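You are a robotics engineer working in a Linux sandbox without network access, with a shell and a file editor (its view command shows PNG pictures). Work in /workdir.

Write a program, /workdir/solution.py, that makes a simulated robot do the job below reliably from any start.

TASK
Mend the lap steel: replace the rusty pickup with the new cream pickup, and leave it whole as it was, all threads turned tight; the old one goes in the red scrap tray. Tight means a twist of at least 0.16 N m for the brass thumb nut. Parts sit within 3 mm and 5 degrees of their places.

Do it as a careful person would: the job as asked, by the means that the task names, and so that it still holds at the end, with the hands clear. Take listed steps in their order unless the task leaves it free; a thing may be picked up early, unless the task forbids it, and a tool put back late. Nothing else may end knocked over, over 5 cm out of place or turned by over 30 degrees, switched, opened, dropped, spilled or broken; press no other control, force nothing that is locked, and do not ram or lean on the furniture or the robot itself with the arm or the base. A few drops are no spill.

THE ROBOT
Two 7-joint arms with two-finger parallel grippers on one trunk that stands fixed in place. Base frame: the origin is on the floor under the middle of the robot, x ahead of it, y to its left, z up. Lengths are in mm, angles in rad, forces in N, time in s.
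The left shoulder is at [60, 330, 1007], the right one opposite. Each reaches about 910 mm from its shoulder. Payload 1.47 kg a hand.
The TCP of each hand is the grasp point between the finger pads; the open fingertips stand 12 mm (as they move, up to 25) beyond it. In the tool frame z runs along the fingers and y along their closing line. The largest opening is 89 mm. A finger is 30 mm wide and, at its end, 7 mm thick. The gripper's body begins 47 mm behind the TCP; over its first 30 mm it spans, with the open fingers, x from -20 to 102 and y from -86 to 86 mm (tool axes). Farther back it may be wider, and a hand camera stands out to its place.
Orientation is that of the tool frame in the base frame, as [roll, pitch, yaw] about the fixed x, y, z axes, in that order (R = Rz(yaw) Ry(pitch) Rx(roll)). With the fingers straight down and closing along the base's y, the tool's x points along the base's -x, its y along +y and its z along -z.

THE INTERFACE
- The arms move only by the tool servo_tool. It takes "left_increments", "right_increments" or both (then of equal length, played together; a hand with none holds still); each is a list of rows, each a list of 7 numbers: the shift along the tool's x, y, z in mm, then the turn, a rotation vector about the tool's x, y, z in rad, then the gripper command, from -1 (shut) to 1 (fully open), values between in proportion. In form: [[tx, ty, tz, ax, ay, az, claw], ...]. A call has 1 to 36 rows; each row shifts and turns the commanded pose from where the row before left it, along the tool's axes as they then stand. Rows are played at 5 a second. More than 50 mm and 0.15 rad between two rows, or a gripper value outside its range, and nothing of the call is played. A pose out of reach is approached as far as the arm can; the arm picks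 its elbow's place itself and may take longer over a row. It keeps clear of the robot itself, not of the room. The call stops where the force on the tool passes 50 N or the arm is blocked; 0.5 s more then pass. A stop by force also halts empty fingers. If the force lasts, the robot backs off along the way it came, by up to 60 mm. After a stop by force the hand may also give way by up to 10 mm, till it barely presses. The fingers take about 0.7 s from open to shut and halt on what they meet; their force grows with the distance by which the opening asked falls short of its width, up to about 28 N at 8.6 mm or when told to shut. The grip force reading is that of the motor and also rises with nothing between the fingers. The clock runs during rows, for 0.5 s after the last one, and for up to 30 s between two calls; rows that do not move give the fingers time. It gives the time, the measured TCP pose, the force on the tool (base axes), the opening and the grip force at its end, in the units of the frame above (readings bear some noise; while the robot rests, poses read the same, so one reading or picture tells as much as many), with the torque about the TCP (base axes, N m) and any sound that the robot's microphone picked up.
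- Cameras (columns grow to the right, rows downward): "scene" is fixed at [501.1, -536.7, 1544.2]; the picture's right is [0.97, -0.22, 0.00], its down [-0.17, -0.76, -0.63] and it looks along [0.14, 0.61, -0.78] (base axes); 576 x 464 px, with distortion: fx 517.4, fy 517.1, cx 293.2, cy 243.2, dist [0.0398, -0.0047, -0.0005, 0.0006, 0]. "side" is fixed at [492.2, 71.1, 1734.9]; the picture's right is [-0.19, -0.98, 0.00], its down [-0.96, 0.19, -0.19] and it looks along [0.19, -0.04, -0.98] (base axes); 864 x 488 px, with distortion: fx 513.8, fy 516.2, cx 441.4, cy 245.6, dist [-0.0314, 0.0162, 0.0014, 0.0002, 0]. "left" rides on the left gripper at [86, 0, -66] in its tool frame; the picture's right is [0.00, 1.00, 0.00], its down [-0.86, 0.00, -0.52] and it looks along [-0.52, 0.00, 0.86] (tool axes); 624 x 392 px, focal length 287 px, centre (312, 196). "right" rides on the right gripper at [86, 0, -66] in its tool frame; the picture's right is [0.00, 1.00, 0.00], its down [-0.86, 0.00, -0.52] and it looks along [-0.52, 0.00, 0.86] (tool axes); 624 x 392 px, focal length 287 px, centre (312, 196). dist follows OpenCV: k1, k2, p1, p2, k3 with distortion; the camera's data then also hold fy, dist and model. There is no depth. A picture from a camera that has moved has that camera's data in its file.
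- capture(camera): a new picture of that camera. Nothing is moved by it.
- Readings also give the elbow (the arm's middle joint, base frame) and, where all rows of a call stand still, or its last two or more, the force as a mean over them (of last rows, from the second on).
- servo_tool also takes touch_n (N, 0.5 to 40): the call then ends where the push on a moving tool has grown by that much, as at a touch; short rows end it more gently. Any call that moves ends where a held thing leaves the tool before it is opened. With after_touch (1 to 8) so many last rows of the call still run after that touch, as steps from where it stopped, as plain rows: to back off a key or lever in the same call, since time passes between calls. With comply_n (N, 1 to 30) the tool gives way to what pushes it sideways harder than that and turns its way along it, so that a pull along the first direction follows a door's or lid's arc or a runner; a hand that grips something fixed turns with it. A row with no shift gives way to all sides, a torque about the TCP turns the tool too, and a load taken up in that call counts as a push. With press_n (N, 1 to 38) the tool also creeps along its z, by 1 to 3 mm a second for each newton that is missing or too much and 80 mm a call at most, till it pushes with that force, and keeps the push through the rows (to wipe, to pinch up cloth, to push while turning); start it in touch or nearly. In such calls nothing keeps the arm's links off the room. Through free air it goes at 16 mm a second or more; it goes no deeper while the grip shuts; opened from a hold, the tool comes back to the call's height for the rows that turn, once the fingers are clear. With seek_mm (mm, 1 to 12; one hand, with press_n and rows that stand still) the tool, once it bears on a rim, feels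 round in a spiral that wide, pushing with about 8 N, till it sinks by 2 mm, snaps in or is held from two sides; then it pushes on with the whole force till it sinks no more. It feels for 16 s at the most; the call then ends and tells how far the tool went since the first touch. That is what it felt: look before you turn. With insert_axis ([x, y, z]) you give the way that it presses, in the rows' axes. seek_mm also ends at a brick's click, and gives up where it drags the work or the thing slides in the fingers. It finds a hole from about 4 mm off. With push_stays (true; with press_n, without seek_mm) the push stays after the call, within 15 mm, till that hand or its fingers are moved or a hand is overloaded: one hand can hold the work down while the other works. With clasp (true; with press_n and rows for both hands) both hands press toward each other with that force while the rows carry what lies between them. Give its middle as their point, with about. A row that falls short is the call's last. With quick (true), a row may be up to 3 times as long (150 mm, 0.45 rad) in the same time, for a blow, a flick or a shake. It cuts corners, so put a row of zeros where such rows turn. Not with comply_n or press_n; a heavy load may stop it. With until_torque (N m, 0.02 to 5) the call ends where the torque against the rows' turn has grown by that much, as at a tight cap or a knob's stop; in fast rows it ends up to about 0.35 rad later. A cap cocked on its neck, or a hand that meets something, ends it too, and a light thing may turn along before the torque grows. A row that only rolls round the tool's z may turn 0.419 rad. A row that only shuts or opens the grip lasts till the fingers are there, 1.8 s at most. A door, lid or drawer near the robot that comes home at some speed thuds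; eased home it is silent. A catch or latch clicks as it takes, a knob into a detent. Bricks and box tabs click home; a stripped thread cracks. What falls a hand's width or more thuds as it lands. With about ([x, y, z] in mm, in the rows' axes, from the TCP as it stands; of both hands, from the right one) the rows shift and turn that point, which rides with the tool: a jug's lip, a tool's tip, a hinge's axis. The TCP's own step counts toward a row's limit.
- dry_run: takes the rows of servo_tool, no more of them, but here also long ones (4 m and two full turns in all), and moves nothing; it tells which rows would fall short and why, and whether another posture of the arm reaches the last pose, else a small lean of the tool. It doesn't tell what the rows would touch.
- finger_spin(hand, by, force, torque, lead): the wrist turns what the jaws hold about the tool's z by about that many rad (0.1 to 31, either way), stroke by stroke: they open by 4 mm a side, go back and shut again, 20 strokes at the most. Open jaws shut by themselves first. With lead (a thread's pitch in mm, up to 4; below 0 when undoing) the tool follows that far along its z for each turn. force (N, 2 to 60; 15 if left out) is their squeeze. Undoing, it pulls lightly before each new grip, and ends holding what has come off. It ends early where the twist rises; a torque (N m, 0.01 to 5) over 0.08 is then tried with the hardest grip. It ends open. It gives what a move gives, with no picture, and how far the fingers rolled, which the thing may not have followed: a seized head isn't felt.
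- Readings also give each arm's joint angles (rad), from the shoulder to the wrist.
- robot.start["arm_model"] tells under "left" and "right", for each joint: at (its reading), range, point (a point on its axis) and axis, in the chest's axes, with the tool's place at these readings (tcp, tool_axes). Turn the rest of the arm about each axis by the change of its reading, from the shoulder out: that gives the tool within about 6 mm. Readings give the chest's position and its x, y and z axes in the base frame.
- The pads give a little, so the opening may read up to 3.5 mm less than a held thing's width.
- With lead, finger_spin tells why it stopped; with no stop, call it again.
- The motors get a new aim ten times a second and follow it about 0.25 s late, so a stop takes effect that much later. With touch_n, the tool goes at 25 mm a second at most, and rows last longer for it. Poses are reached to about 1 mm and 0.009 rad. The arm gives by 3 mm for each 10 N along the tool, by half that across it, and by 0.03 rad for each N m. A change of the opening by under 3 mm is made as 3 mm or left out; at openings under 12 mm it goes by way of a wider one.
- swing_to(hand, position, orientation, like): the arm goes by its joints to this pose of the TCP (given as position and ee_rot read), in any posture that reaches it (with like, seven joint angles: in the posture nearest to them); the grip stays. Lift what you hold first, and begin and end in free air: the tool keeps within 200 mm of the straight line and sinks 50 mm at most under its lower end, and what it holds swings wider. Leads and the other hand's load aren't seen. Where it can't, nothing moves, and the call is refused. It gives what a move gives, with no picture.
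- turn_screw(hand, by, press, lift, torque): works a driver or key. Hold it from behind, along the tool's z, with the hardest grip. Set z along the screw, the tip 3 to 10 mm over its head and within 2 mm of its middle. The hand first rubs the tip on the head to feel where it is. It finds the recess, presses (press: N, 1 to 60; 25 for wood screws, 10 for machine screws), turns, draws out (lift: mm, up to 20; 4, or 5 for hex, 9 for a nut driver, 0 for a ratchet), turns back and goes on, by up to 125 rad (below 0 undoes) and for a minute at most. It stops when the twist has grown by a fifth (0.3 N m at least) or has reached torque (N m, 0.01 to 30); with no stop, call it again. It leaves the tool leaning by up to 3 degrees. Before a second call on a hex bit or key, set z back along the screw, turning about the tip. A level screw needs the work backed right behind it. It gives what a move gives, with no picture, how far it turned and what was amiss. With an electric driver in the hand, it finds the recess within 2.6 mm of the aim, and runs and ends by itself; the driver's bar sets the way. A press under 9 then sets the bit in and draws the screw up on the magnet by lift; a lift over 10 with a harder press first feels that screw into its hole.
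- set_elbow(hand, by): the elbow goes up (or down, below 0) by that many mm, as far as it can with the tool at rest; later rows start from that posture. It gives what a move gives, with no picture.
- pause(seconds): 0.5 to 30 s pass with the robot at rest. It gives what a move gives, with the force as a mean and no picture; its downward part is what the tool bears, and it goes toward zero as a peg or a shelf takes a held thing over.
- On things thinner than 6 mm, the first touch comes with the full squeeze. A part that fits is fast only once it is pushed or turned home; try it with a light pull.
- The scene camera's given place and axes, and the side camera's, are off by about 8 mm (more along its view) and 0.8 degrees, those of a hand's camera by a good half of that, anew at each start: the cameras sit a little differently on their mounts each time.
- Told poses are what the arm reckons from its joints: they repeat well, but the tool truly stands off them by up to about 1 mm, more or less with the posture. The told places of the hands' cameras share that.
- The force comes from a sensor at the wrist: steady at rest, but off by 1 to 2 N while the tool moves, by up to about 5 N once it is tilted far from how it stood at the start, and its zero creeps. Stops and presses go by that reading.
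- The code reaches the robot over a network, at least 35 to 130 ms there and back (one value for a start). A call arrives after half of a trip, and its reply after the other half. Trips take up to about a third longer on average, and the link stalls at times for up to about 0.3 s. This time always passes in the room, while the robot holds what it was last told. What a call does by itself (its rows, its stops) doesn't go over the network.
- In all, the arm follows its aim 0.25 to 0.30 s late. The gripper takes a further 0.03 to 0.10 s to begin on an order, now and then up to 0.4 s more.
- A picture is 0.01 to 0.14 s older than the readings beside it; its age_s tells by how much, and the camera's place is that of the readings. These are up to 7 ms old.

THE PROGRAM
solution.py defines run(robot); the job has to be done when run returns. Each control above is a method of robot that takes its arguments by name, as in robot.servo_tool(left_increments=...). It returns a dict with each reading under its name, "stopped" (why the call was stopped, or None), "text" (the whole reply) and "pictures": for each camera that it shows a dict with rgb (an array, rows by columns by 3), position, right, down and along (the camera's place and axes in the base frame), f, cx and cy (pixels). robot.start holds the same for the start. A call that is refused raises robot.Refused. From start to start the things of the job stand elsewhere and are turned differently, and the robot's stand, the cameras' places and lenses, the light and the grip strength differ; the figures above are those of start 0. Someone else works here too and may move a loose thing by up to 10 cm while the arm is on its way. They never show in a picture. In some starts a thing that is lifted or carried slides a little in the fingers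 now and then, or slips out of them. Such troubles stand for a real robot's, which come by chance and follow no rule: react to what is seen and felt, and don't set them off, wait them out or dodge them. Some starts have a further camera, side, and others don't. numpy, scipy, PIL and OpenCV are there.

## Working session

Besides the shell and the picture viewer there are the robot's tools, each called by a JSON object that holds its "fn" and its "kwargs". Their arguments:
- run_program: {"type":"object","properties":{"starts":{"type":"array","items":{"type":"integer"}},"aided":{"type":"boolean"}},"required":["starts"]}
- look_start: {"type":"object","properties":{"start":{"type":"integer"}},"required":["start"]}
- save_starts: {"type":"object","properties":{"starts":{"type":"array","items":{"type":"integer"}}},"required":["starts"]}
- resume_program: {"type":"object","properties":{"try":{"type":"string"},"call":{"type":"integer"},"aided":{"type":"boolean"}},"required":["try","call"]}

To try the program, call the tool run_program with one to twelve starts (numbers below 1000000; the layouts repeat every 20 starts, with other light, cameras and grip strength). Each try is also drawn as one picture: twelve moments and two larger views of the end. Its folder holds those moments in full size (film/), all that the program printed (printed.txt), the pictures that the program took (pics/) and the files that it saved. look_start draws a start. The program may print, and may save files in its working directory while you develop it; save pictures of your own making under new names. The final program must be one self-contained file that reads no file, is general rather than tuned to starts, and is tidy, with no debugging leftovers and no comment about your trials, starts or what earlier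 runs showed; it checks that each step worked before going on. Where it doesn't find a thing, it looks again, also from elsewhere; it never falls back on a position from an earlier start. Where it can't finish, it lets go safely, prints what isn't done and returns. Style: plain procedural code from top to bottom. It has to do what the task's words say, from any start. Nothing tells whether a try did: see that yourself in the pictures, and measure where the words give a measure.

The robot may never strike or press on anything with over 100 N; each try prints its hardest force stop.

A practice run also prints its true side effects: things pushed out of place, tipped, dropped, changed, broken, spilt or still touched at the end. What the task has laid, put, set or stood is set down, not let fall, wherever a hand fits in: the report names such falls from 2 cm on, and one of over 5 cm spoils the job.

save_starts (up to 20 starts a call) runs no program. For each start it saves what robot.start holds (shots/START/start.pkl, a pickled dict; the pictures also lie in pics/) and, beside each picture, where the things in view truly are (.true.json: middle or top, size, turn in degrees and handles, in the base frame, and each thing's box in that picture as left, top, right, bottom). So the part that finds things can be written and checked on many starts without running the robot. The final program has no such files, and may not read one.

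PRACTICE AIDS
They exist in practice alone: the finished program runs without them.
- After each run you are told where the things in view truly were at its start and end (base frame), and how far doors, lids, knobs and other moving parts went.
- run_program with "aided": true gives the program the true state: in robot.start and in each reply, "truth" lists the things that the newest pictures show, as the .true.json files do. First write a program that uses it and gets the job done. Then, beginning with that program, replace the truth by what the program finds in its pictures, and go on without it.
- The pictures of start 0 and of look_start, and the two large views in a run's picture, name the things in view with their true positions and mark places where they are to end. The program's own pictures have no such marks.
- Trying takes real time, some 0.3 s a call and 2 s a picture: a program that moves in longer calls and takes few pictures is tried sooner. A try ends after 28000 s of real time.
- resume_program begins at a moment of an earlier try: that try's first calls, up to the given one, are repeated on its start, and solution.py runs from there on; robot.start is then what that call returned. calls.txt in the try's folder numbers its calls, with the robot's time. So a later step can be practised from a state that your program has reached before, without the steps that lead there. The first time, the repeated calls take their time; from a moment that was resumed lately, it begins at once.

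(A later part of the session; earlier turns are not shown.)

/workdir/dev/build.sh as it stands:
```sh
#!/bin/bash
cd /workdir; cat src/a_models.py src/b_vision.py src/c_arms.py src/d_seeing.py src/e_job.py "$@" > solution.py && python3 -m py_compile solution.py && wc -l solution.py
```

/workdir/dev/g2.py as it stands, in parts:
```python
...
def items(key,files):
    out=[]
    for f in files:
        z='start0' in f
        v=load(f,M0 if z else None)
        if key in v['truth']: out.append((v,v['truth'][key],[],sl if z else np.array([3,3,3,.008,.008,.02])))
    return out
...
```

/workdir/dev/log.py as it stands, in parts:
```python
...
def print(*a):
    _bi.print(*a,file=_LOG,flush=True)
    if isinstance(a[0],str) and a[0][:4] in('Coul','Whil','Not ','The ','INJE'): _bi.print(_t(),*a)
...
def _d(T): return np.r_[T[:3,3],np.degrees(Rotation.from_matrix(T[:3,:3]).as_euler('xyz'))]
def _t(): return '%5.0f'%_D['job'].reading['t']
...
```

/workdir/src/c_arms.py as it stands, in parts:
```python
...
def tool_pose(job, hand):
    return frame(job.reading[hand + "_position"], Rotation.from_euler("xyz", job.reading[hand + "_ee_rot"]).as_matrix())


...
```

View /workdir/runs/036_start209/film.png

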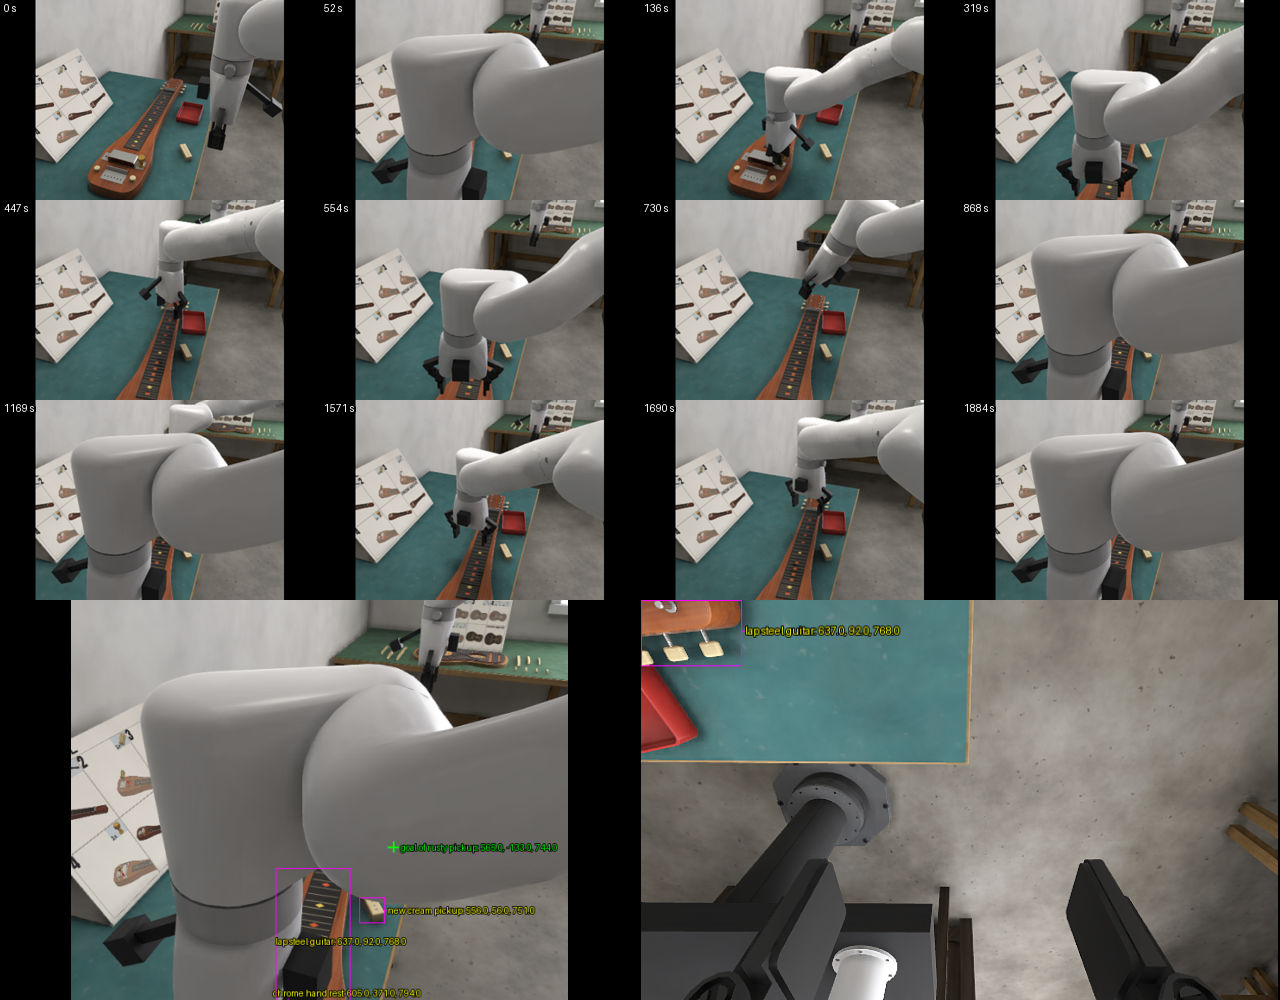

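```bash
cd /workdir && ls runs/036_start209 runs/036_start209/film && head -c 14000 runs/036_start209/calls.txt | cut -c1-260; ls runs/036_start209/pics | head -80
```

```text
runs/036_start209:
calls.txt
film
film.png
pics
printed.txt
solution.py

runs/036_start209/film:
00_0s.png
01_52s.png
02_136s.png
03_319s.png
04_447s.png
05_554s.png
06_730s.png
07_868s.png
08_1169s.png
09_1571s.png
10_1690s.png
11_1884s.png
1 20.6 s servo_tool
2 23.9 s swing_to
3 24.6 s servo_tool
4 25.4 s servo_tool
5 28.6 s swing_to
6 29.3 s servo_tool
7 31.9 s servo_tool
8 32.0 s capture
9 35.3 s servo_tool
10 36.3 s servo_tool
11 36.3 s capture
12 37.5 s servo_tool
13 40.6 s servo_tool
14 41.4 s servo_tool
15 41.5 s capture
16 42.2 s servo_tool
17 45.4 s servo_tool
18 46.4 s servo_tool
19 46.4 s capture
20 48.3 s servo_tool
21 51.1 s swing_to
22 51.9 s servo_tool
23 54.8 s servo_tool
24 54.9 s capture
25 58.4 s servo_tool
26 58.4 s capture
27 61.6 s servo_tool
28 61.7 s capture
29 65.0 s servo_tool
30 65.1 s capture
31 68.0 s servo_tool
32 68.1 s capture
33 69.0 s servo_tool
34 71.0 s servo_tool
35 71.0 s capture
36 71.9 s servo_tool
37 135.7 s finger_spin
38 135.8 s capture
39 136.7 s servo_tool
40 208.7 s finger_spin
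41 208.8 s capture
42 209.7 s servo_tool
43 253.4 s finger_spin
44 254.9 s servo_tool
45 259.5 s servo_tool
46 261.5 s servo_tool
47 263.3 s servo_tool
48 265.6 s swing_to
49 267.6 s servo_tool
50 270.0 s servo_tool
51 270.1 s capture
52 273.2 s servo_tool
53 273.3 s capture
54 276.6 s servo_tool
55 276.6 s capture
56 285.7 s servo_tool
57 286.6 s servo_tool
58 286.7 s capture
59 287.6 s servo_tool
60 289.6 s servo_tool
61 291.5 s servo_tool
62 293.1 s servo_tool
63 295.7 s servo_tool
64 303.1 s servo_tool
65 304.1 s servo_tool
66 305.8 s servo_tool
67 307.6 s servo_tool
68 308.8 s swing_to
69 310.1 s servo_tool
70 312.9 s servo_tool
71 312.9 s capture
72 316.1 s servo_tool
73 316.1 s capture
74 319.3 s servo_tool
75 319.5 s capture
76 330.2 s servo_tool
77 330.3 s capture
78 334.3 s servo_tool
79 334.4 s capture
80 337.6 s servo_tool
81 337.6 s capture
82 340.9 s servo_tool
83 341.0 s capture
84 350.0 s servo_tool
85 351.6 s swing_to
86 352.4 s servo_tool
87 352.4 s capture
88 357.1 s servo_tool
89 357.2 s capture
90 360.4 s servo_tool
91 360.4 s capture
92 363.6 s servo_tool
93 363.7 s capture
94 370.4 s capture
95 376.5 s servo_tool
96 376.6 s capture
97 379.9 s servo_tool
98 380.0 s capture
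99 383.2 s servo_tool
100 383.2 s capture
101 391.9 s servo_tool
102 392.0 s capture
103 396.0 s servo_tool
104 396.1 s capture
105 399.3 s servo_tool
106 399.3 s capture
107 402.5 s servo_tool
108 402.6 s capture
109 413.9 s servo_tool
110 414.0 s capture
111 417.9 s servo_tool
112 418.0 s capture
113 422.0 s servo_tool
114 422.0 s capture
115 425.2 s servo_tool
116 425.2 s capture
117 433.7 s servo_tool
118 435.4 s swing_to
119 436.1 s servo_tool
120 439.0 s servo_tool
121 439.0 s capture
122 440.4 s servo_tool
123 441.9 s swing_to
124 442.7 s servo_tool
125 447.4 s servo_tool
126 447.5 s capture
127 450.7 s servo_tool
128 450.7 s capture
129 453.9 s servo_tool
130 454.0 s capture
131 460.5 s servo_tool
132 462.3 s swing_to
133 463.1 s servo_tool
134 464.8 s servo_tool
135 464.9 s capture
136 469.5 s servo_tool
137 469.6 s capture
138 472.8 s servo_tool
139 472.8 s capture
140 476.0 s servo_tool
141 476.1 s capture
142 482.5 s servo_tool
143 485.2 s swing_to
144 485.9 s servo_tool
145 488.8 s servo_tool
146 488.9 s capture
147 492.9 s servo_tool
148 492.9 s capture
149 496.1 s servo_tool
150 496.1 s capture
151 505.5 s servo_tool
152 505.5 s capture
153 508.6 s servo_tool
154 508.7 s capture
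155 511.9 s servo_tool
156 511.9 s capture
157 515.1 s servo_tool
158 515.2 s capture
159 521.7 s servo_tool
160 523.5 s swing_to
161 524.4 s servo_tool
162 524.5 s capture
163 528.8 s servo_tool
164 528.8 s capture
165 532.0 s servo_tool
166 532.0 s capture
167 535.2 s servo_tool
168 535.3 s capture
169 541.0 s capture
170 547.1 s servo_tool
171 547.2 s capture
172 550.4 s servo_tool
173 550.4 s capture
174 553.6 s servo_tool
175 553.6 s capture
176 562.3 s servo_tool
177 562.4 s capture
178 566.5 s servo_tool
179 567.2 s servo_tool
180 567.3 s capture
181 568.1 s servo_tool
182 571.2 s servo_tool
183 571.3 s capture
184 574.5 s servo_tool
185 575.2 s servo_tool
186 575.3 s capture
187 582.1 s servo_tool
188 585.8 s servo_tool
189 585.9 s capture
190 589.1 s servo_tool
191 589.2 s capture
192 592.4 s servo_tool
193 592.4 s capture
194 595.7 s servo_tool
195 595.8 s capture
196 601.6 s servo_tool
197 604.1 s swing_to
198 605.6 s servo_tool
199 608.5 s servo_tool
200 608.5 s capture
201 609.9 s servo_tool
202 611.3 s swing_to
203 612.1 s servo_tool
204 615.8 s servo_tool
205 615.9 s capture
206 619.1 s servo_tool
207 619.1 s capture
208 622.3 s servo_tool
209 622.4 s capture
210 629.2 s servo_tool
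211 631.0 s swing_to
212 631.8 s servo_tool
213 633.7 s servo_tool
214 633.8 s capture
215 638.3 s servo_tool
216 638.4 s capture
217 641.8 s servo_tool
218 641.9 s capture
219 645.1 s servo_tool
220 645.1 s capture
221 653.1 s servo_tool
222 655.9 s swing_to
223 656.7 s servo_tool
224 659.5 s servo_tool
225 659.6 s capture
226 662.8 s servo_tool
227 662.8 s capture
228 666.0 s servo_tool
229 666.1 s capture
230 674.6 s servo_tool
231 674.6 s capture
232 678.5 s servo_tool
233 678.5 s capture
234 682.5 s servo_tool
235 682.5 s capture
236 685.7 s servo_tool
237 685.8 s capture
238 691.2 s servo_tool
239 692.9 s swing_to
240 693.6 s servo_tool
241 693.7 s capture
242 698.3 s servo_tool
243 698.4 s capture
244 701.5 s servo_tool
245 701.6 s capture
246 704.8 s servo_tool
247 704.8 s capture
248 710.0 s capture
249 715.9 s servo_tool
250 715.9 s capture
251 719.1 s servo_tool
252 719.2 s capture
253 722.4 s servo_tool
254 722.4 s capture
255 730.2 s servo_tool
256 730.3 s capture
257 734.2 s servo_tool
258 735.1 s servo_tool
259 735.1 s capture
260 736.0 s servo_tool
261 739.1 s servo_tool
262 739.2 s capture
263 742.4 s servo_tool
264 743.3 s servo_tool
265 743.3 s capture
266 752.3 s servo_tool
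267 756.1 s servo_tool
268 756.1 s capture
269 759.5 s servo_tool
270 759.6 s capture
271 762.8 s servo_tool
272 762.8 s capture
273 766.0 s servo_tool
274 766.1 s capture
275 774.6 s servo_tool
276 776.3 s swing_to
277 777.1 s servo_tool
278 779.8 s servo_tool
279 779.9 s capture
280 781.3 s servo_tool
281 782.7 s swing_to
282 783.5 s servo_tool
283 787.4 s servo_tool
284 787.5 s capture
285 790.8 s servo_tool
286 790.8 s capture
287 794.0 s servo_tool
288 794.0 s capture
289 802.2 s servo_tool
290 804.7 s swing_to
291 806.2 s servo_tool
292 808.0 s servo_tool
293 808.0 s capture
294 812.7 s servo_tool
295 812.7 s capture
296 815.9 s servo_tool
297 816.0 s capture
298 819.1 s servo_tool
299 819.2 s capture
300 825.7 s servo_tool
301 828.6 s swing_to
302 829.3 s servo_tool
303 832.1 s servo_tool
304 832.1 s capture
305 835.3 s servo_tool
306 835.4 s capture
307 838.6 s servo_tool
308 838.6 s capture
309 848.9 s servo_tool
310 849.0 s capture
311 852.3 s servo_tool
312 852.3 s capture
313 855.5 s servo_tool
314 855.6 s capture
315 858.8 s servo_tool
316 858.8 s capture
317 865.7 s servo_tool
318 867.3 s swing_to
319 868.1 s servo_tool
320 868.1 s capture
321 872.4 s servo_tool
322 872.4 s capture
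323 875.6 s servo_tool
324 875.7 s capture
325 878.9 s servo_tool
326 878.9 s capture
327 885.1 s capture
328 891.1 s servo_tool
329 891.1 s capture
330 894.4 s servo_tool
331 894.4 s capture
332 897.6 s servo_tool
333 897.6 s capture
334 907.0 s servo_tool
335 907.1 s capture
336 911.2 s servo_tool
337 911.2 s capture
338 914.4 s servo_tool
339 914.4 s capture
340 917.6 s servo_tool
341 917.7 s capture
342 927.6 s servo_tool
343 927.6 s capture
344 930.8 s servo_tool
345 930.9 s capture
346 934.1 s servo_tool
347 934.2 s capture
348 937.4 s servo_tool
349 937.4 s capture
350 945.4 s servo_tool
351 947.2 s swing_to
352 948.0 s servo_tool
353 950.8 s servo_tool
354 950.9 s capture
355 952.3 s servo_tool
356 953.7 s swing_to
357 954.5 s servo_tool
358 958.3 s servo_tool
359 958.3 s capture
360 961.6 s servo_tool
361 961.7 s capture
362 964.9 s servo_tool
363 964.9 s capture
364 972.2 s servo_tool
365 973.9 s swing_to
366 974.6 s servo_tool
367 976.4 s servo_tool
368 976.5 s capture
369 981.2 s servo_tool
370 981.3 s capture
371 984.6 s servo_tool
372 984.7 s capture
373 988.0 s servo_tool
374 988.1 s capture
375 995.8 s servo_tool
376 998.4 s swing_to
377 999.2 s servo_tool
378 1002.6 s servo_tool
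379 1003.5 s servo_tool
380 1003.5 s capture
381 1004.3 s servo_tool
382 1007.5 s servo_tool
383 1007.5 s capture
384 1010.9 s servo_tool
385 1011.8 s servo_tool
386 1011.8 s capture
387 1020.0 s servo_tool
388 1023.2 s servo_tool
389 1023.2 s capture
390 1024.7 s servo_tool
391 1026.8 s swing_to
392 1028.4 s servo_tool
393 1032.3 s servo_tool
394 1032.4 s capture
395 1035.6 s servo_tool
396 1035.6 s capture
397 1038.8 s servo_tool
398 1038.9 s capture
399 1047.1 s servo_tool
400 1049.9 s swing_to
401 1050.7 s servo_tool
402 1050.7 s capture
403 1051.4 s capture
404 1055.3 s servo_tool
405 1055.4 s capture
406 1058.7 s servo_tool
407 1058.7 s capture
408 1061.9 s servo_tool
409 1062.0 s capture
410 1072.5 s servo_tool
411 1072.5 s capture
412 1076.5 s servo_tool
413 1077.3 s servo_tool
414 1077.4 s capture
415 1078.3 s servo_tool
416 1081.5 s servo_tool
417 1081.5 s capture
418 1084.7 s servo_tool
419 1085.6 s servo_tool
420 1085.7 s capture
421 1094.5 s servo_tool
422 1098.3 s servo_tool
423 1098.4 s capture
424 1102.4 s servo_tool
425 1102.5 s capture
426 1105.7 s servo_tool
427 1105.7 s capture
428 1108.9 s servo_tool
429 1109.0 s capture
430 1117.4 s servo_tool
431 1120.1 s swing_to
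432 1120.8 s servo_tool
433 1123.6 s servo_tool
434 1123.7 s capture
435 1125.0 s servo_tool
436 1126.5 s swing_to
437 1127.3 s servo_tool
438 1131.0 s servo_tool
439 1131.1 s capture
440 1134.3 s servo_tool
441 1134.3 s capture
442 1137.5 s servo_tool
443 1137.6 s capture
444 1145.7 s servo_tool
445 1147.5 s swing_to
446 1148.3 s servo_tool
447 1150.1 s servo_tool
448 1150.1 s capture
449 1154.7 s servo_tool
450 1154.8 s capture
451 1158.0 s servo_tool
452 1158.0 s capture
453 1161.2 s servo_tool
454 1161.3 s capture
455 1169.2 s servo_tool
456 1172.0 s swing_to
457 1172.8 s servo_tool
458 1176.2 s servo_tool
459 1177.0 s servo_tool
460 1177.0 s capture
461 1177.8 s servo_tool
462 1181.0 s servo_tool
463 1181.1 s capture
464 1184.3 s servo_tool
465 1185.2 s servo_tool
466 1185.2 s capture
467 1194.1 s servo_tool
468 1197.2 s servo_tool
469 1197.3 s capture
470 1198.8 s servo_tool
471 1201.0 s swing_to
472 1202.5 s servo_tool
473 1206.5 s servo_tool
474 1206.5 s capture
475 1209.7 s servo_tool
476 1209.8 s capture
477 1213.0 s servo_tool
478 1213.0 s capture
479 1219.8 s servo_tool
480 1222.7 s swing_to
481 1223.4 s servo_tool
482 1223.5 s capture
483 1227.6 s servo_tool
484 1227.7 s capture
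485 1230.9 s servo_tool
486 1230.9 s capture
487 1234.3 s servo_tool
488 1234.3 s capture
489 1242.1 s capture
490 1248.0 s servo_tool
491 1248.1 s capture
492 1251.3 s servo_tool
493 1251.3 s capture
494 1254.5 s servo_tool
495 1254.6 s capture
496 1263.5 s servo_tool
497 1263.6 s capture
498 1267.5 s servo_tool
499 1268.3 s servo_tool
500 1268.3 s capture
501 1269.3 s servo_tool
502 1272.4 s servo_tool
503 1272.5 s capture
504 1275.7 s servo_tool
505 1276.6 s servo_tool
506 1276.7 s capture
507 1284.8 s servo_tool
508 1288.5 s servo_tool
509 1288.6 s capture
510 1292.0 s servo_tool
511 1292.0 s capture
512 1295.2 s servo_tool
513 1295.2 s capture
514 1298.5 s servo_tool
515 1298.5 s capture
516 1306.6 s servo_tool
517 1308.2 s swing_to
518 1309.0 s servo_tool
519 1311.8 s servo_tool
520 1311.8 s capture
521 1313.3 s servo_tool
522 1315.4 s swing_to
523 1317.0 s servo_tool
524 1321.0 s servo_tool
525 1321.0 s capture
526 1324.4 s servo_tool
527 1324.5 s capture
528 1327.7 s servo_tool
529 1327.7 s capture
530 1335.0 s servo_tool
531 1337.4 s swing_to
532 1339.0 s servo_tool
533 1340.7 s servo_tool
534 1340.8 s capture
535 1345.4 s servo_tool
536 1345.4 s capture
537 1348.7 s servo_tool
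538 1348.7 s capture
539 1352.0 s servo_tool
540 1352.1 s capture
541 1360.3 s servo_tool
542 1363.0 s swing_to
543 1363.8 s servo_tool
544 1367.1 s servo_tool
545 1368.0 s servo_tool
546 1368.1 s capture
547 1368.9 s servo_tool
548 1372.0 s servo_tool
549 1372.1 s capture
550 1375.3 s servo_tool
551 1376.0 s servo_tool
552 1376.1 s capture
553 1384.4 s servo_tool
554 1387.6 s servo_tool
555 1387.6 s capture
556 1389.0 s servo_tool
557 1390.4 s swing_to
558 1391.2 s servo_tool
559 1395.2 s servo_tool
560 1395.2 s capture
561 1398.4 s servo_tool
562 1398.5 s capture
563 1401.7 s servo_tool
564 1401.7 s capture
565 1409.3 s servo_tool
566 1412.0 s swing_to
567 1412.8 s servo_tool
568 1412.8 s capture
569 1417.2 s servo_tool
570 1417.2 s capture
571 1420.5 s servo_tool
572 1420.5 s capture
573 1423.7 s servo_tool
574 1423.7 s capture
575 1430.1 s capture
576 1436.2 s servo_tool
577 1436.3 s capture
578 1439.5 s servo_tool
579 1439.5 s capture
580 1442.7 s servo_tool
581 1442.7 s capture
582 1452.1 s servo_tool
583 1452.1 s capture
584 1456.2 s servo_tool
585 1457.1 s servo_tool
586 1457.1 s capture
587 1457.9 s servo_tool
588 1461.1 s servo_tool
589 1461.2 s capture
590 1464.3 s servo_tool
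591 1465.3 s servo_tool
592 1465.3 s capture
593 1473.9 s servo_tool
594 1477.7 s servo_tool
595 1477.8 s capture
596 1481.0 s servo_tool
597 1481.0 s capture
598 1484.2 s servo_tool
599 1484.3 s capture
600 1487.5 s servo_tool
601 1487.5 s capture
602 1495.0 s servo_tool
603 1497.4 s swing_to
604 1498.9 s servo_tool
605 1501.7 s servo_tool
606 1501.8 s capture
607 1503.2 s servo_tool
608 1504.7 s swing_to
609 1505.5 s servo_tool
610 1509.8 s servo_tool
611 1509.8 s capture
612 1513.0 s servo_tool
613 1513.0 s capture
614 1516.2 s servo_tool
615 1516.3 s capture
616 1524.0 s servo_tool
617 1525.8 s swing_to
618 1526.6 s servo_tool
619 1528.5 s servo_tool
620 1528.6 s capture
621 1533.3 s servo_tool
622 1533.3 s capture
623 1536.5 s servo_tool
624 1536.6 s capture
625 1539.8 s servo_tool
626 1539.8 s capture
627 1546.1 s servo_tool
628 1548.7 s swing_to
629 1549.5 s servo_tool
630 1553.0 s servo_tool
631 1553.9 s servo_tool
632 1553.9 s capture
633 1554.9 s servo_tool
634 1558.0 s servo_tool
635 1558.1 s capture
636 1562.0 s servo_tool
637 1562.9 s servo_tool
638 1563.0 s
000_left.json
000_left.png
000_right.json
000_right.png
000_scene.json
000_scene.png
000_side.json
000_side.png
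010_right.json
010_right.png
014_right.json
014_right.png
019_right.json
019_right.png
024_right.json
024_right.png
030_left.json
030_left.png
033_left.json
033_left.png
035_left.json
035_left.png
038_left.json
038_left.png
040_left.json
040_left.png
044_left.json
044_left.png
048_left.json
048_left.png
052_left.json
052_left.png
064_left.json
064_left.png
066_left.json
066_left.png
068_left.json
068_left.png
072_left.json
072_left.png
086_left.json
086_left.png
088_left.json
088_left.png
091_left.json
091_left.png
093_left.json
093_left.png
095_left.json
095_left.png
098_left.json
098_left.png
100_left.json
100_left.png
104_scene.json
104_scene.png
106_left.json
106_left.png
108_left.json
108_left.png
110_left.json
110_left.png
111_side.json
111_side.png
114_left.json
114_left.png
116_left.json
116_left.png
118_left.json
118_left.png
120_left.json
120_left.png
122_left.json
122_left.png
125_left.json
125_left.png
127_left.json
127_left.png
129_left.json
129_left.png
```

```bash
cd /workdir && python3 - <<'E'
from PIL import Image
names=['044','048','052','064','066','068','072','086','088']
W,H=624,392
sheet=Image.new('RGB',(W*3,H*3))
for i,n in enumerate(names):
    sheet.paste(Image.open(f'runs/036_start209/pics/{n}_left.png'),(W*(i%3),H*(i//3)))
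sheet.save('dev/sheet209.png')
E
cat dev/log.py; cat dev/full.py; cat dev/mkresume.py; cat dev/show.sh
```

```text
# ======== DEV LOGGING ========
import pickle as _pk, sys as _sys
np.set_printoptions(precision=1, suppress=True, linewidth=200)
_D={'n':0,'truth':{},'job':None}
import builtins as _bi
_LOG=open('log.txt','w')
def print(*a):
    _bi.print(*a,file=_LOG,flush=True)
    if isinstance(a[0],str) and a[0][:4] in('Coul','Whil','Not ','The ','INJE'): _bi.print(_t(),*a)
_NAMES={'new cream pickup':'new pickup','rusty pickup':'old pickup','chrome hand rest':'hand rest','brass thumb nut':'nut','red scrap tray':'tray'}
def _d(T): return np.r_[T[:3,3],np.degrees(Rotation.from_matrix(T[:3,:3]).as_euler('xyz'))]
def _t(): return '%5.0f'%_D['job'].reading['t']
_begin=begin
def begin(robot):
    job=_D['job']=_begin(robot); return job
def look(job,camera):
    r=job.robot.capture(camera=camera); pic=r['pictures'][camera]; _D['n']+=1
    _D['truth']={_NAMES[t['name']]:t for t in r.get('truth',[]) if t['name'] in _NAMES}
    _pk.dump({'pic':pic,'truth':r.get('truth'),'r':{k:v for k,v in job.reading.items() if k not in('pictures','text','arm_model','truth')},'hand':camera,
      'places':dict(job.places),'arms':{h:dict(vars(a)) for h,a in job.arms.items()},'seated':set(job.seated),'lost':set(job.lost),'worker':job.worker,'bare':np.packbits(job.bare),'by':_sys._getframe(1).f_code.co_name},open('p%03d.pkl'%_D['n'],'wb'))
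    print(_t(),'LOOK',_D['n'],camera,_sys._getframe(1).f_code.co_name)
    return make_view(pic,job.arms[camera].mount,job.reading[camera+'_opening']) if camera in HANDS else make_view(pic)
_fit=fit
def fit(*a,**k):
    _D['fit']=_fit(*a,**k); return _D['fit']
_cs=colour_share
def colour_share(*a):
    _D['cs']=_cs(*a); return _D['cs']
_match=match
def match(job,name,view,guess,slack,axes=np.eye(3)):
    _D['cs']=-1; f=_match(job,name,view,guess,slack,axes); g=_D['fit']; t=_D['truth'].get(name)
    m=getattr(g,'marks',[])
    print('      ','fit' if f else 'NO ',name,_d(g.pose),'moved %.1f sup %.2f merit %d marks %.2f col %.2f'%(distance(guess,g.pose),g.support,g.merit,np.mean(m) if len(m) else -1,_D['cs']),'| true %s %s %s'%(t['centre'][:2]+t['foot_top_z'][:1],t['yaw'],t['tilt']) if t else '')
    return f
_follow=follow
def follow(job,hand,poses,opening=None,**o):
    try: return _follow(job,hand,poses,opening,**o)
    finally:
        r=job.reading; who=_sys._getframe(1).f_code.co_name
        if who=='move': who=_sys._getframe(2).f_code.co_name
        if r['stopped'] or who in('holds_twist','set_jaws','carry'):
            print(_t(),who,hand,np.array(r[hand+'_position']),'F',np.array(r[hand+'_ft_force']),'Mz',r[hand+'_moment'][2],'op',r[hand+'_opening'],r[hand+'_gripper_force'],'j7 %.1f'%r[hand+'_joint angles'][6],(r['stopped'] or '')[:60 if 'touch_n' in o and 'as was asked' in (r['stopped'] or '') else 300],{k:v for k,v in r.items() if 'sound' in k or 'heard' in k} or '')
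_spin=spin
def spin(job,hand,**o):
    s=_spin(job,hand,**o); r=job.reading; print(_t(),'SPIN',o,_d(job.arms[hand].aim),r.get('fingers rolled'),'op',r[hand+'_opening'],s); return s
_lower=lower
def lower(job,hand,pose):
    g=_lower(job,hand,pose); print(_t(),'LOWER',job.arms[hand].held,'gap %.1f'%g,'aside',(job.places[job.arms[hand].held]-pose)[:2,3]); return g
_cal=calibrate
def calibrate(job,hand,name,h,weight):
    _cal(job,hand,name,h,weight); m=job.arms[hand].mount; print(_t(),'MOUNT',m[:3,3],rotation_vector(m)*1000,name,_d(job.places[name]),'cost %.0f'%_D['cost'])
_ls=least_squares
def least_squares(*a,**k):
    r=_ls(*a,**k); _D['cost']=r.cost; return r
_att=attempt
def attempt(job,what,*a):
    print(_t(),'STEP',what); return _att(job,what,*a)
_any=any_grip
def any_grip(job,name):
    import time; t=time.process_time(); r=_any(job,name); print(_t(),'ANYGRIP',name,_d(job.places[name]),r[0],_d(r[1]),r[2],'%.1fs'%(time.process_time()-t)); return r
_hunt=hunt
def hunt(job,name,views,maps,lie=None):
    r=_hunt(job,name,views,maps,lie); print(_t(),'HUNT',name,len(views),lie,*[_d(p) for p in r[:2]]); return r
_pin=pin_down
def pin_down(job,name,views):
    r=_pin(job,name,views); t=_D['truth'].get(name); print(_t(),'PINNED',name,r is not None and (middle(name,r),np.degrees(tilt(r)).round()),t and (t['centre'],t['tilt'])); return r
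_sq=square_grip
def square_grip(job,hand,name,poses,most):
    r=_sq(job,hand,name,poses,most); print(_t(),'SQUARE',hand,name,None if r is None else _d(r)); return r
_gh=go_home
def go_home(job,hand):
    t=job.reading['t']; j0=job.reading[hand+'_joint angles']; p0=job.reading[hand+'_position']; _gh(job,hand)
    if job.reading['t']>t: print(_t(),'HOME',hand,'%.1fs'%(job.reading['t']-t),p0,j0,'->',job.reading[hand+'_joint angles'])
TRIES=3
TRIES=10
# usage: mkresume.py pNNN.pkl first_step  -> dev/_resume.py
import sys,pickle,base64,zlib
d=pickle.load(open(sys.argv[1],'rb'))
st={k:d[k] for k in('places','arms','seated','lost','worker','bare')}
blob=base64.b64encode(zlib.compress(pickle.dumps(st))).decode()
open('/workdir/dev/_resume.py','w').write(f'''
import base64 as _b64, zlib as _zl
def begin(robot):
    st=_pk.loads(_zl.decompress(_b64.b64decode("{blob}")))
    job=SimpleNamespace(robot=robot,reading=robot.pause(seconds=0.5),arms={{h:SimpleNamespace(**a) for h,a in st['arms'].items()}},worker=st['worker'],places=st['places'],lost=st['lost'],doubted=set(),seated=st['seated'],bare=np.unpackbits(st['bare'])[:PLAN[...,0].size].reshape(PLAN.shape[:2])>0)
    for k,v in globals().get('_EXTRA',{{}}).items(): setattr(job,k,v)
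    _D['job']=job; return job
STEPS=STEPS[{sys.argv[2]}:]
''')
#!/bin/bash
# show.sh run t0 t1 : compact log
awk -v a=$2 -v b=$3 '/^ +[0-9]+ /{t=$1} {if(t>=a&&t<=b) print}' /workdir/runs/$1/log.txt | awk '/HUNT/{h=1;next} /PINNED/{h=0} h&&/^       /{next} !/HOME|look_at/{print}' | cut -c1-${4:-210}
```

View /workdir/dev/sheet209.png

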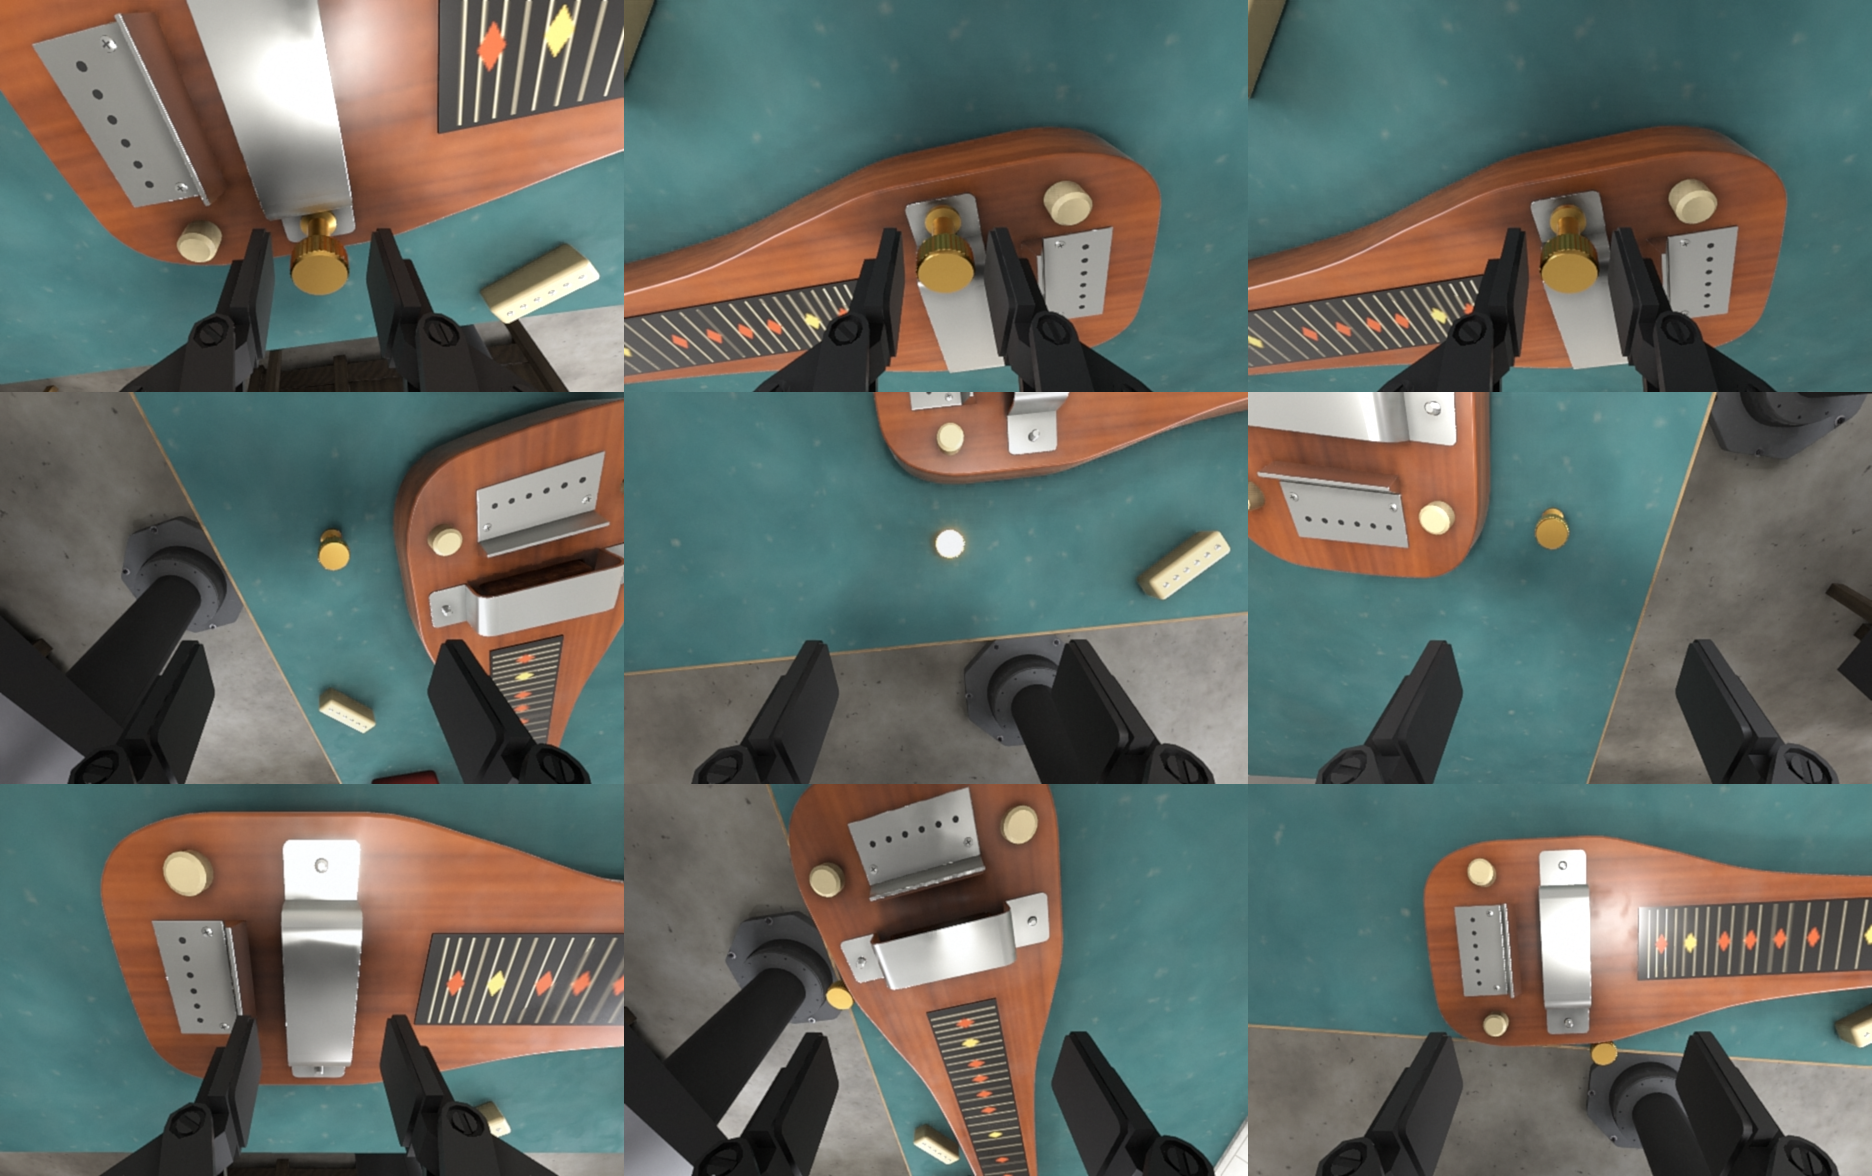

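```bash
cd /workdir && cat > dev/verbose.py <<'E'

_follow2=follow
def follow(job,hand,poses,opening=None,**o):
    try: return _follow2(job,hand,poses,opening,**o)
    finally:
        r=job.reading
        print(_t(),'   MOVE',hand,len(poses),o,'goal',_d(poses[-1]),'got',_d(tool_pose(job,hand)),'F',np.array(r[hand+'_ft_force']),'M',np.array(r[hand+'_moment'])*1000,'op',r[hand+'_opening'],r[hand+'_gripper_force'],'J',np.array(r[hand+'_joint angles']),'|',r['text'][:300].replace('\n',' ') if 250<r['t']<320 else '')
TRIES=2
E
dev/build.sh dev/log.py dev/verbose.py
```

```text
1539 solution.py
```

{"fn": "run_program", "kwargs": {"starts": [209], "aided": true}}

```text
start 209: the program ran to its end; ended at 636 s after 195 calls; force stops 0; side effects: none; picture: runs/037_start209/film.png
truly, at the start (base frame, mm): new cream pickup middle [556.0, 56.0, 751.0], turned 34.0 degrees; chrome hand rest middle [735.0, 200.0, 794.0], turned -90.0 degrees; brass thumb nut middle [671.0, 200.0, 803.0], turned -90.0 degrees; rusty pickup middle [735.0, 200.0, 783.0], turned -90.0 degrees; scrap top [595.0, -200.0, 744.0], turned -90.0 degrees; red scrap tray middle [595.0, -200.0, 755.0], turned -90.0 degrees; lap steel guitar middle [735.0, -82.0, 768.0], turned -90.0 degrees
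truly, at the end (base frame, mm): new cream pickup middle [735.0, 199.0, 783.0], turned 90.0 degrees; chrome hand rest middle [735.0, 199.0, 794.0], turned -90.0 degrees; brass thumb nut middle [671.0, 199.0, 803.0], turned -117.0 degrees; rusty pickup middle [596.0, -199.0, 755.0], turned 0.0 degrees; scrap top [595.0, -200.0, 744.0], turned -90.0 degrees; red scrap tray middle [595.0, -200.0, 755.0], turned -90.0 degrees
  298 Could not yet put the old pickup in the tray: the old pickup slipped from the fingers.
  633 The lap steel is mended.
```

```bash
cd /workdir && cat > solution.py <<'E'
import numpy as np
def run(robot):
    s=robot.start
    print(s['text'][:1500])
    print({k:v for k,v in s.items() if k.startswith('left')})
    r=robot.pause(seconds=1)
    print({k:v for k,v in r.items() if k.startswith('left')})
    for c in ('left','scene','side'):
        r=robot.capture(camera=c)
        for t in r.get('truth',[]): print(c,{k:t[k] for k in t if k in('name','centre','yaw','tilt','foot_top_z')})
E
```

```text
(no output)
```

{"fn": "resume_program", "kwargs": {"try": "036_start209", "call": 61, "aided": true}}

```text
start 209: the program ran to its end; ended at 293 s after 4 calls; force stops 0; side effects: ls rest is still touched; picture: runs/038_start209/film.png
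truly, at the start (base frame, mm): new cream pickup middle [556.0, 56.0, 751.0], turned 34.0 degrees; chrome hand rest middle [735.0, 200.0, 794.0], turned -90.0 degrees; brass thumb nut middle [671.0, 200.0, 803.0], turned -90.0 degrees; rusty pickup middle [735.0, 200.0, 783.0], turned -90.0 degrees; scrap top [595.0, -200.0, 744.0], turned -90.0 degrees; red scrap tray middle [595.0, -200.0, 755.0], turned -90.0 degrees; lap steel guitar middle [735.0, -82.0, 768.0], turned -90.0 degrees
truly, at the end (base frame, mm): new cream pickup middle [556.0, 56.0, 751.0], turned 34.0 degrees; chrome hand rest middle [735.0, 201.0, 795.0], turned -90.0 degrees; brass thumb nut middle [598.0, 269.0, 759.0], turned -47.0 degrees; rusty pickup middle [735.0, 200.0, 783.0], turned -90.0 degrees; scrap top [595.0, -200.0, 744.0], turned -90.0 degrees; lap steel guitar middle [735.0, -81.0, 768.0], turned -90.0 degrees; leaflet middle [1067.0, 41.0, 873.0], turned -89.0 degrees; red scrap tray middle [595.0, -200.0, 755.0], turned -90.0 degrees
 'chrome hand rest', 'centre': [735.0, 201.0, 794.0], 'yaw': -90.0, 'tilt': 0, 'foot_top_z': [782.0, 807.0]}
left {'name': 'brass thumb nut', 'centre': [598.0, 269.0, 759.0], 'yaw': -47.0, 'tilt': 0, 'foot_top_z': [740.0, 777.0]}
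left {'name': 'rusty pickup', 'centre': [735.0, 200.0, 783.0], 'yaw': -90.0, 'tilt': 0, 'foot_top_z': [772.0, 794.0]}
left {'name': 'scrap', 'yaw': -90.0}
left {'name': 'lap steel guitar', 'centre': [735.0, -81.0, 768.0], 'yaw': -90.0, 'tilt': 0, 'foot_top_z': [740.0, 796.0]}
left {'name': 'leaflet', 'centre': [1067.0, 41.0, 873.0], 'yaw': -89.0, 'tilt': 0, 'foot_top_z': [740.0, 1005.0]}
left {'name': 'red scrap tray', 'centre': [595.0, -200.0, 755.0], 'yaw': -90.0, 'tilt': 0, 'foot_top_z': [740.0, 770.0]}
scene {'name': 'new cream pickup', 'centre': [556.0, 56.0, 751.0], 'yaw': 34.0, 'tilt': 0, 'foot_top_z': [740.0, 762.0]}
scene {'name': 'chrome hand rest', 'centre': [735.0, 201.0, 795.0], 'yaw': -90.0, 'tilt': 0, 'foot_top_z': [782.0, 807.0]}
scene {'name': 'brass thumb nut', 'centre': [598.0, 269.0, 759.0], 'yaw': -47.0, 'tilt': 0, 'foot_top_z': [740.0, 777.0]}
scene {'name': 'rusty pickup', 'centre': [735.0, 200.0, 783.0], 'yaw': -90.0, 'tilt': 0, 'foot_top_z': [772.0, 794.0]}
scene {'name': 'scrap', 'yaw': -90.0}
scene {'name': 'lap steel guitar', 'centre': [735.0, -81.0, 768.0], 'yaw': -90.0, 'tilt': 0, 'foot_top_z': [740.0, 796.0]}
scene {'name': 'leaflet', 'centre': [1067.0, 41.0, 873.0], 'yaw': -89.0, 'tilt': 0, 'foot_top_z': [740.0, 1005.0]}
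scene {'name': 'red scrap tray', 'centre': [595.0, -200.0, 755.0], 'yaw': -90.0, 'tilt': 0, 'foot_top_z': [740.0, 770.0]}
side {'name': 'new cream pickup', 'centre': [556.0, 56.0, 751.0], 'yaw': 34.0, 'tilt': 0, 'foot_top_z': [740.0, 762.0]}
side {'name': 'chrome hand rest', 'centre': [735.0, 201.0, 795.0], 'yaw': -90.0, 'tilt': 0, 'foot_top_z': [782.0, 807.0]}
side {'name': 'brass thumb nut', 'centre': [598.0, 269.0, 759.0], 'yaw': -47.0, 'tilt': 0, 'foot_top_z': [740.0, 777.0]}
side {'name': 'rusty pickup', 'centre': [735.0, 200.0, 783.0], 'yaw': -90.0, 'tilt': 0, 'foot_top_z': [772.0, 794.0]}
side {'name': 'scrap', 'yaw': -90.0}
side {'name': 'lap steel guitar', 'centre': [735.0, -81.0, 768.0], 'yaw': -90.0, 'tilt': 0, 'foot_top_z': [740.0, 796.0]}
side {'name': 'leaflet', 'centre': [1067.0, 41.0, 873.0], 'yaw': -89.0, 'tilt': 0, 'foot_top_z': [740.0, 1005.0]}
side {'name': 'red scrap tray', 'centre': [595.0, -200.0, 755.0], 'yaw': -90.0, 'tilt': 0, 'foot_top_z': [740.0, 770.0]}
```

{"fn": "resume_program", "kwargs": {"try": "036_start209", "call": 62, "aided": true}}

```text
start 209: the program ran to its end; ended at 295 s after 4 calls; force stops 0; side effects: ls rest is still touched; picture: runs/039_start209/film.png
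truly, at the start (base frame, mm): new cream pickup middle [556.0, 56.0, 751.0], turned 34.0 degrees; chrome hand rest middle [735.0, 200.0, 794.0], turned -90.0 degrees; brass thumb nut middle [671.0, 200.0, 803.0], turned -90.0 degrees; rusty pickup middle [735.0, 200.0, 783.0], turned -90.0 degrees; scrap top [595.0, -200.0, 744.0], turned -90.0 degrees; red scrap tray middle [595.0, -200.0, 755.0], turned -90.0 degrees; lap steel guitar middle [735.0, -82.0, 768.0], turned -90.0 degrees
truly, at the end (base frame, mm): new cream pickup middle [556.0, 56.0, 751.0], turned 34.0 degrees; chrome hand rest middle [735.0, 201.0, 808.0], turned -90.0 degrees; brass thumb nut middle [598.0, 269.0, 759.0], turned -47.0 degrees; rusty pickup middle [735.0, 200.0, 783.0], turned -90.0 degrees; scrap top [595.0, -200.0, 744.0], turned -90.0 degrees; lap steel guitar middle [735.0, -81.0, 768.0], turned -90.0 degrees; leaflet middle [1067.0, 41.0, 873.0], turned -89.0 degrees; red scrap tray middle [595.0, -200.0, 755.0], turned -90.0 degrees
 'chrome hand rest', 'centre': [735.0, 201.0, 808.0], 'yaw': -90.0, 'tilt': 0, 'foot_top_z': [796.0, 821.0]}
left {'name': 'brass thumb nut', 'centre': [598.0, 269.0, 759.0], 'yaw': -47.0, 'tilt': 0, 'foot_top_z': [740.0, 777.0]}
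left {'name': 'rusty pickup', 'centre': [735.0, 200.0, 783.0], 'yaw': -90.0, 'tilt': 0, 'foot_top_z': [772.0, 794.0]}
left {'name': 'scrap', 'yaw': -90.0}
left {'name': 'lap steel guitar', 'centre': [735.0, -81.0, 768.0], 'yaw': -90.0, 'tilt': 0, 'foot_top_z': [740.0, 796.0]}
left {'name': 'leaflet', 'centre': [1067.0, 41.0, 873.0], 'yaw': -89.0, 'tilt': 0, 'foot_top_z': [740.0, 1005.0]}
left {'name': 'red scrap tray', 'centre': [595.0, -200.0, 755.0], 'yaw': -90.0, 'tilt': 0, 'foot_top_z': [740.0, 770.0]}
scene {'name': 'new cream pickup', 'centre': [556.0, 56.0, 751.0], 'yaw': 34.0, 'tilt': 0, 'foot_top_z': [740.0, 762.0]}
scene {'name': 'chrome hand rest', 'centre': [735.0, 201.0, 808.0], 'yaw': -90.0, 'tilt': 0, 'foot_top_z': [796.0, 821.0]}
scene {'name': 'brass thumb nut', 'centre': [598.0, 269.0, 759.0], 'yaw': -47.0, 'tilt': 0, 'foot_top_z': [740.0, 777.0]}
scene {'name': 'rusty pickup', 'centre': [735.0, 200.0, 783.0], 'yaw': -90.0, 'tilt': 0, 'foot_top_z': [772.0, 794.0]}
scene {'name': 'scrap', 'yaw': -90.0}
scene {'name': 'lap steel guitar', 'centre': [735.0, -81.0, 768.0], 'yaw': -90.0, 'tilt': 0, 'foot_top_z': [740.0, 796.0]}
scene {'name': 'leaflet', 'centre': [1067.0, 41.0, 873.0], 'yaw': -89.0, 'tilt': 0, 'foot_top_z': [740.0, 1005.0]}
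scene {'name': 'red scrap tray', 'centre': [595.0, -200.0, 755.0], 'yaw': -90.0, 'tilt': 0, 'foot_top_z': [740.0, 770.0]}
side {'name': 'new cream pickup', 'centre': [556.0, 56.0, 751.0], 'yaw': 34.0, 'tilt': 0, 'foot_top_z': [740.0, 762.0]}
side {'name': 'chrome hand rest', 'centre': [735.0, 201.0, 808.0], 'yaw': -90.0, 'tilt': 0, 'foot_top_z': [796.0, 821.0]}
side {'name': 'brass thumb nut', 'centre': [598.0, 269.0, 759.0], 'yaw': -47.0, 'tilt': 0, 'foot_top_z': [740.0, 777.0]}
side {'name': 'rusty pickup', 'centre': [735.0, 200.0, 783.0], 'yaw': -90.0, 'tilt': 0, 'foot_top_z': [772.0, 794.0]}
side {'name': 'scrap', 'yaw': -90.0}
side {'name': 'lap steel guitar', 'centre': [735.0, -81.0, 768.0], 'yaw': -90.0, 'tilt': 0, 'foot_top_z': [740.0, 796.0]}
side {'name': 'leaflet', 'centre': [1067.0, 41.0, 873.0], 'yaw': -89.0, 'tilt': 0, 'foot_top_z': [740.0, 1005.0]}
side {'name': 'red scrap tray', 'centre': [595.0, -200.0, 755.0], 'yaw': -90.0, 'tilt': 0, 'foot_top_z': [740.0, 770.0]}
```

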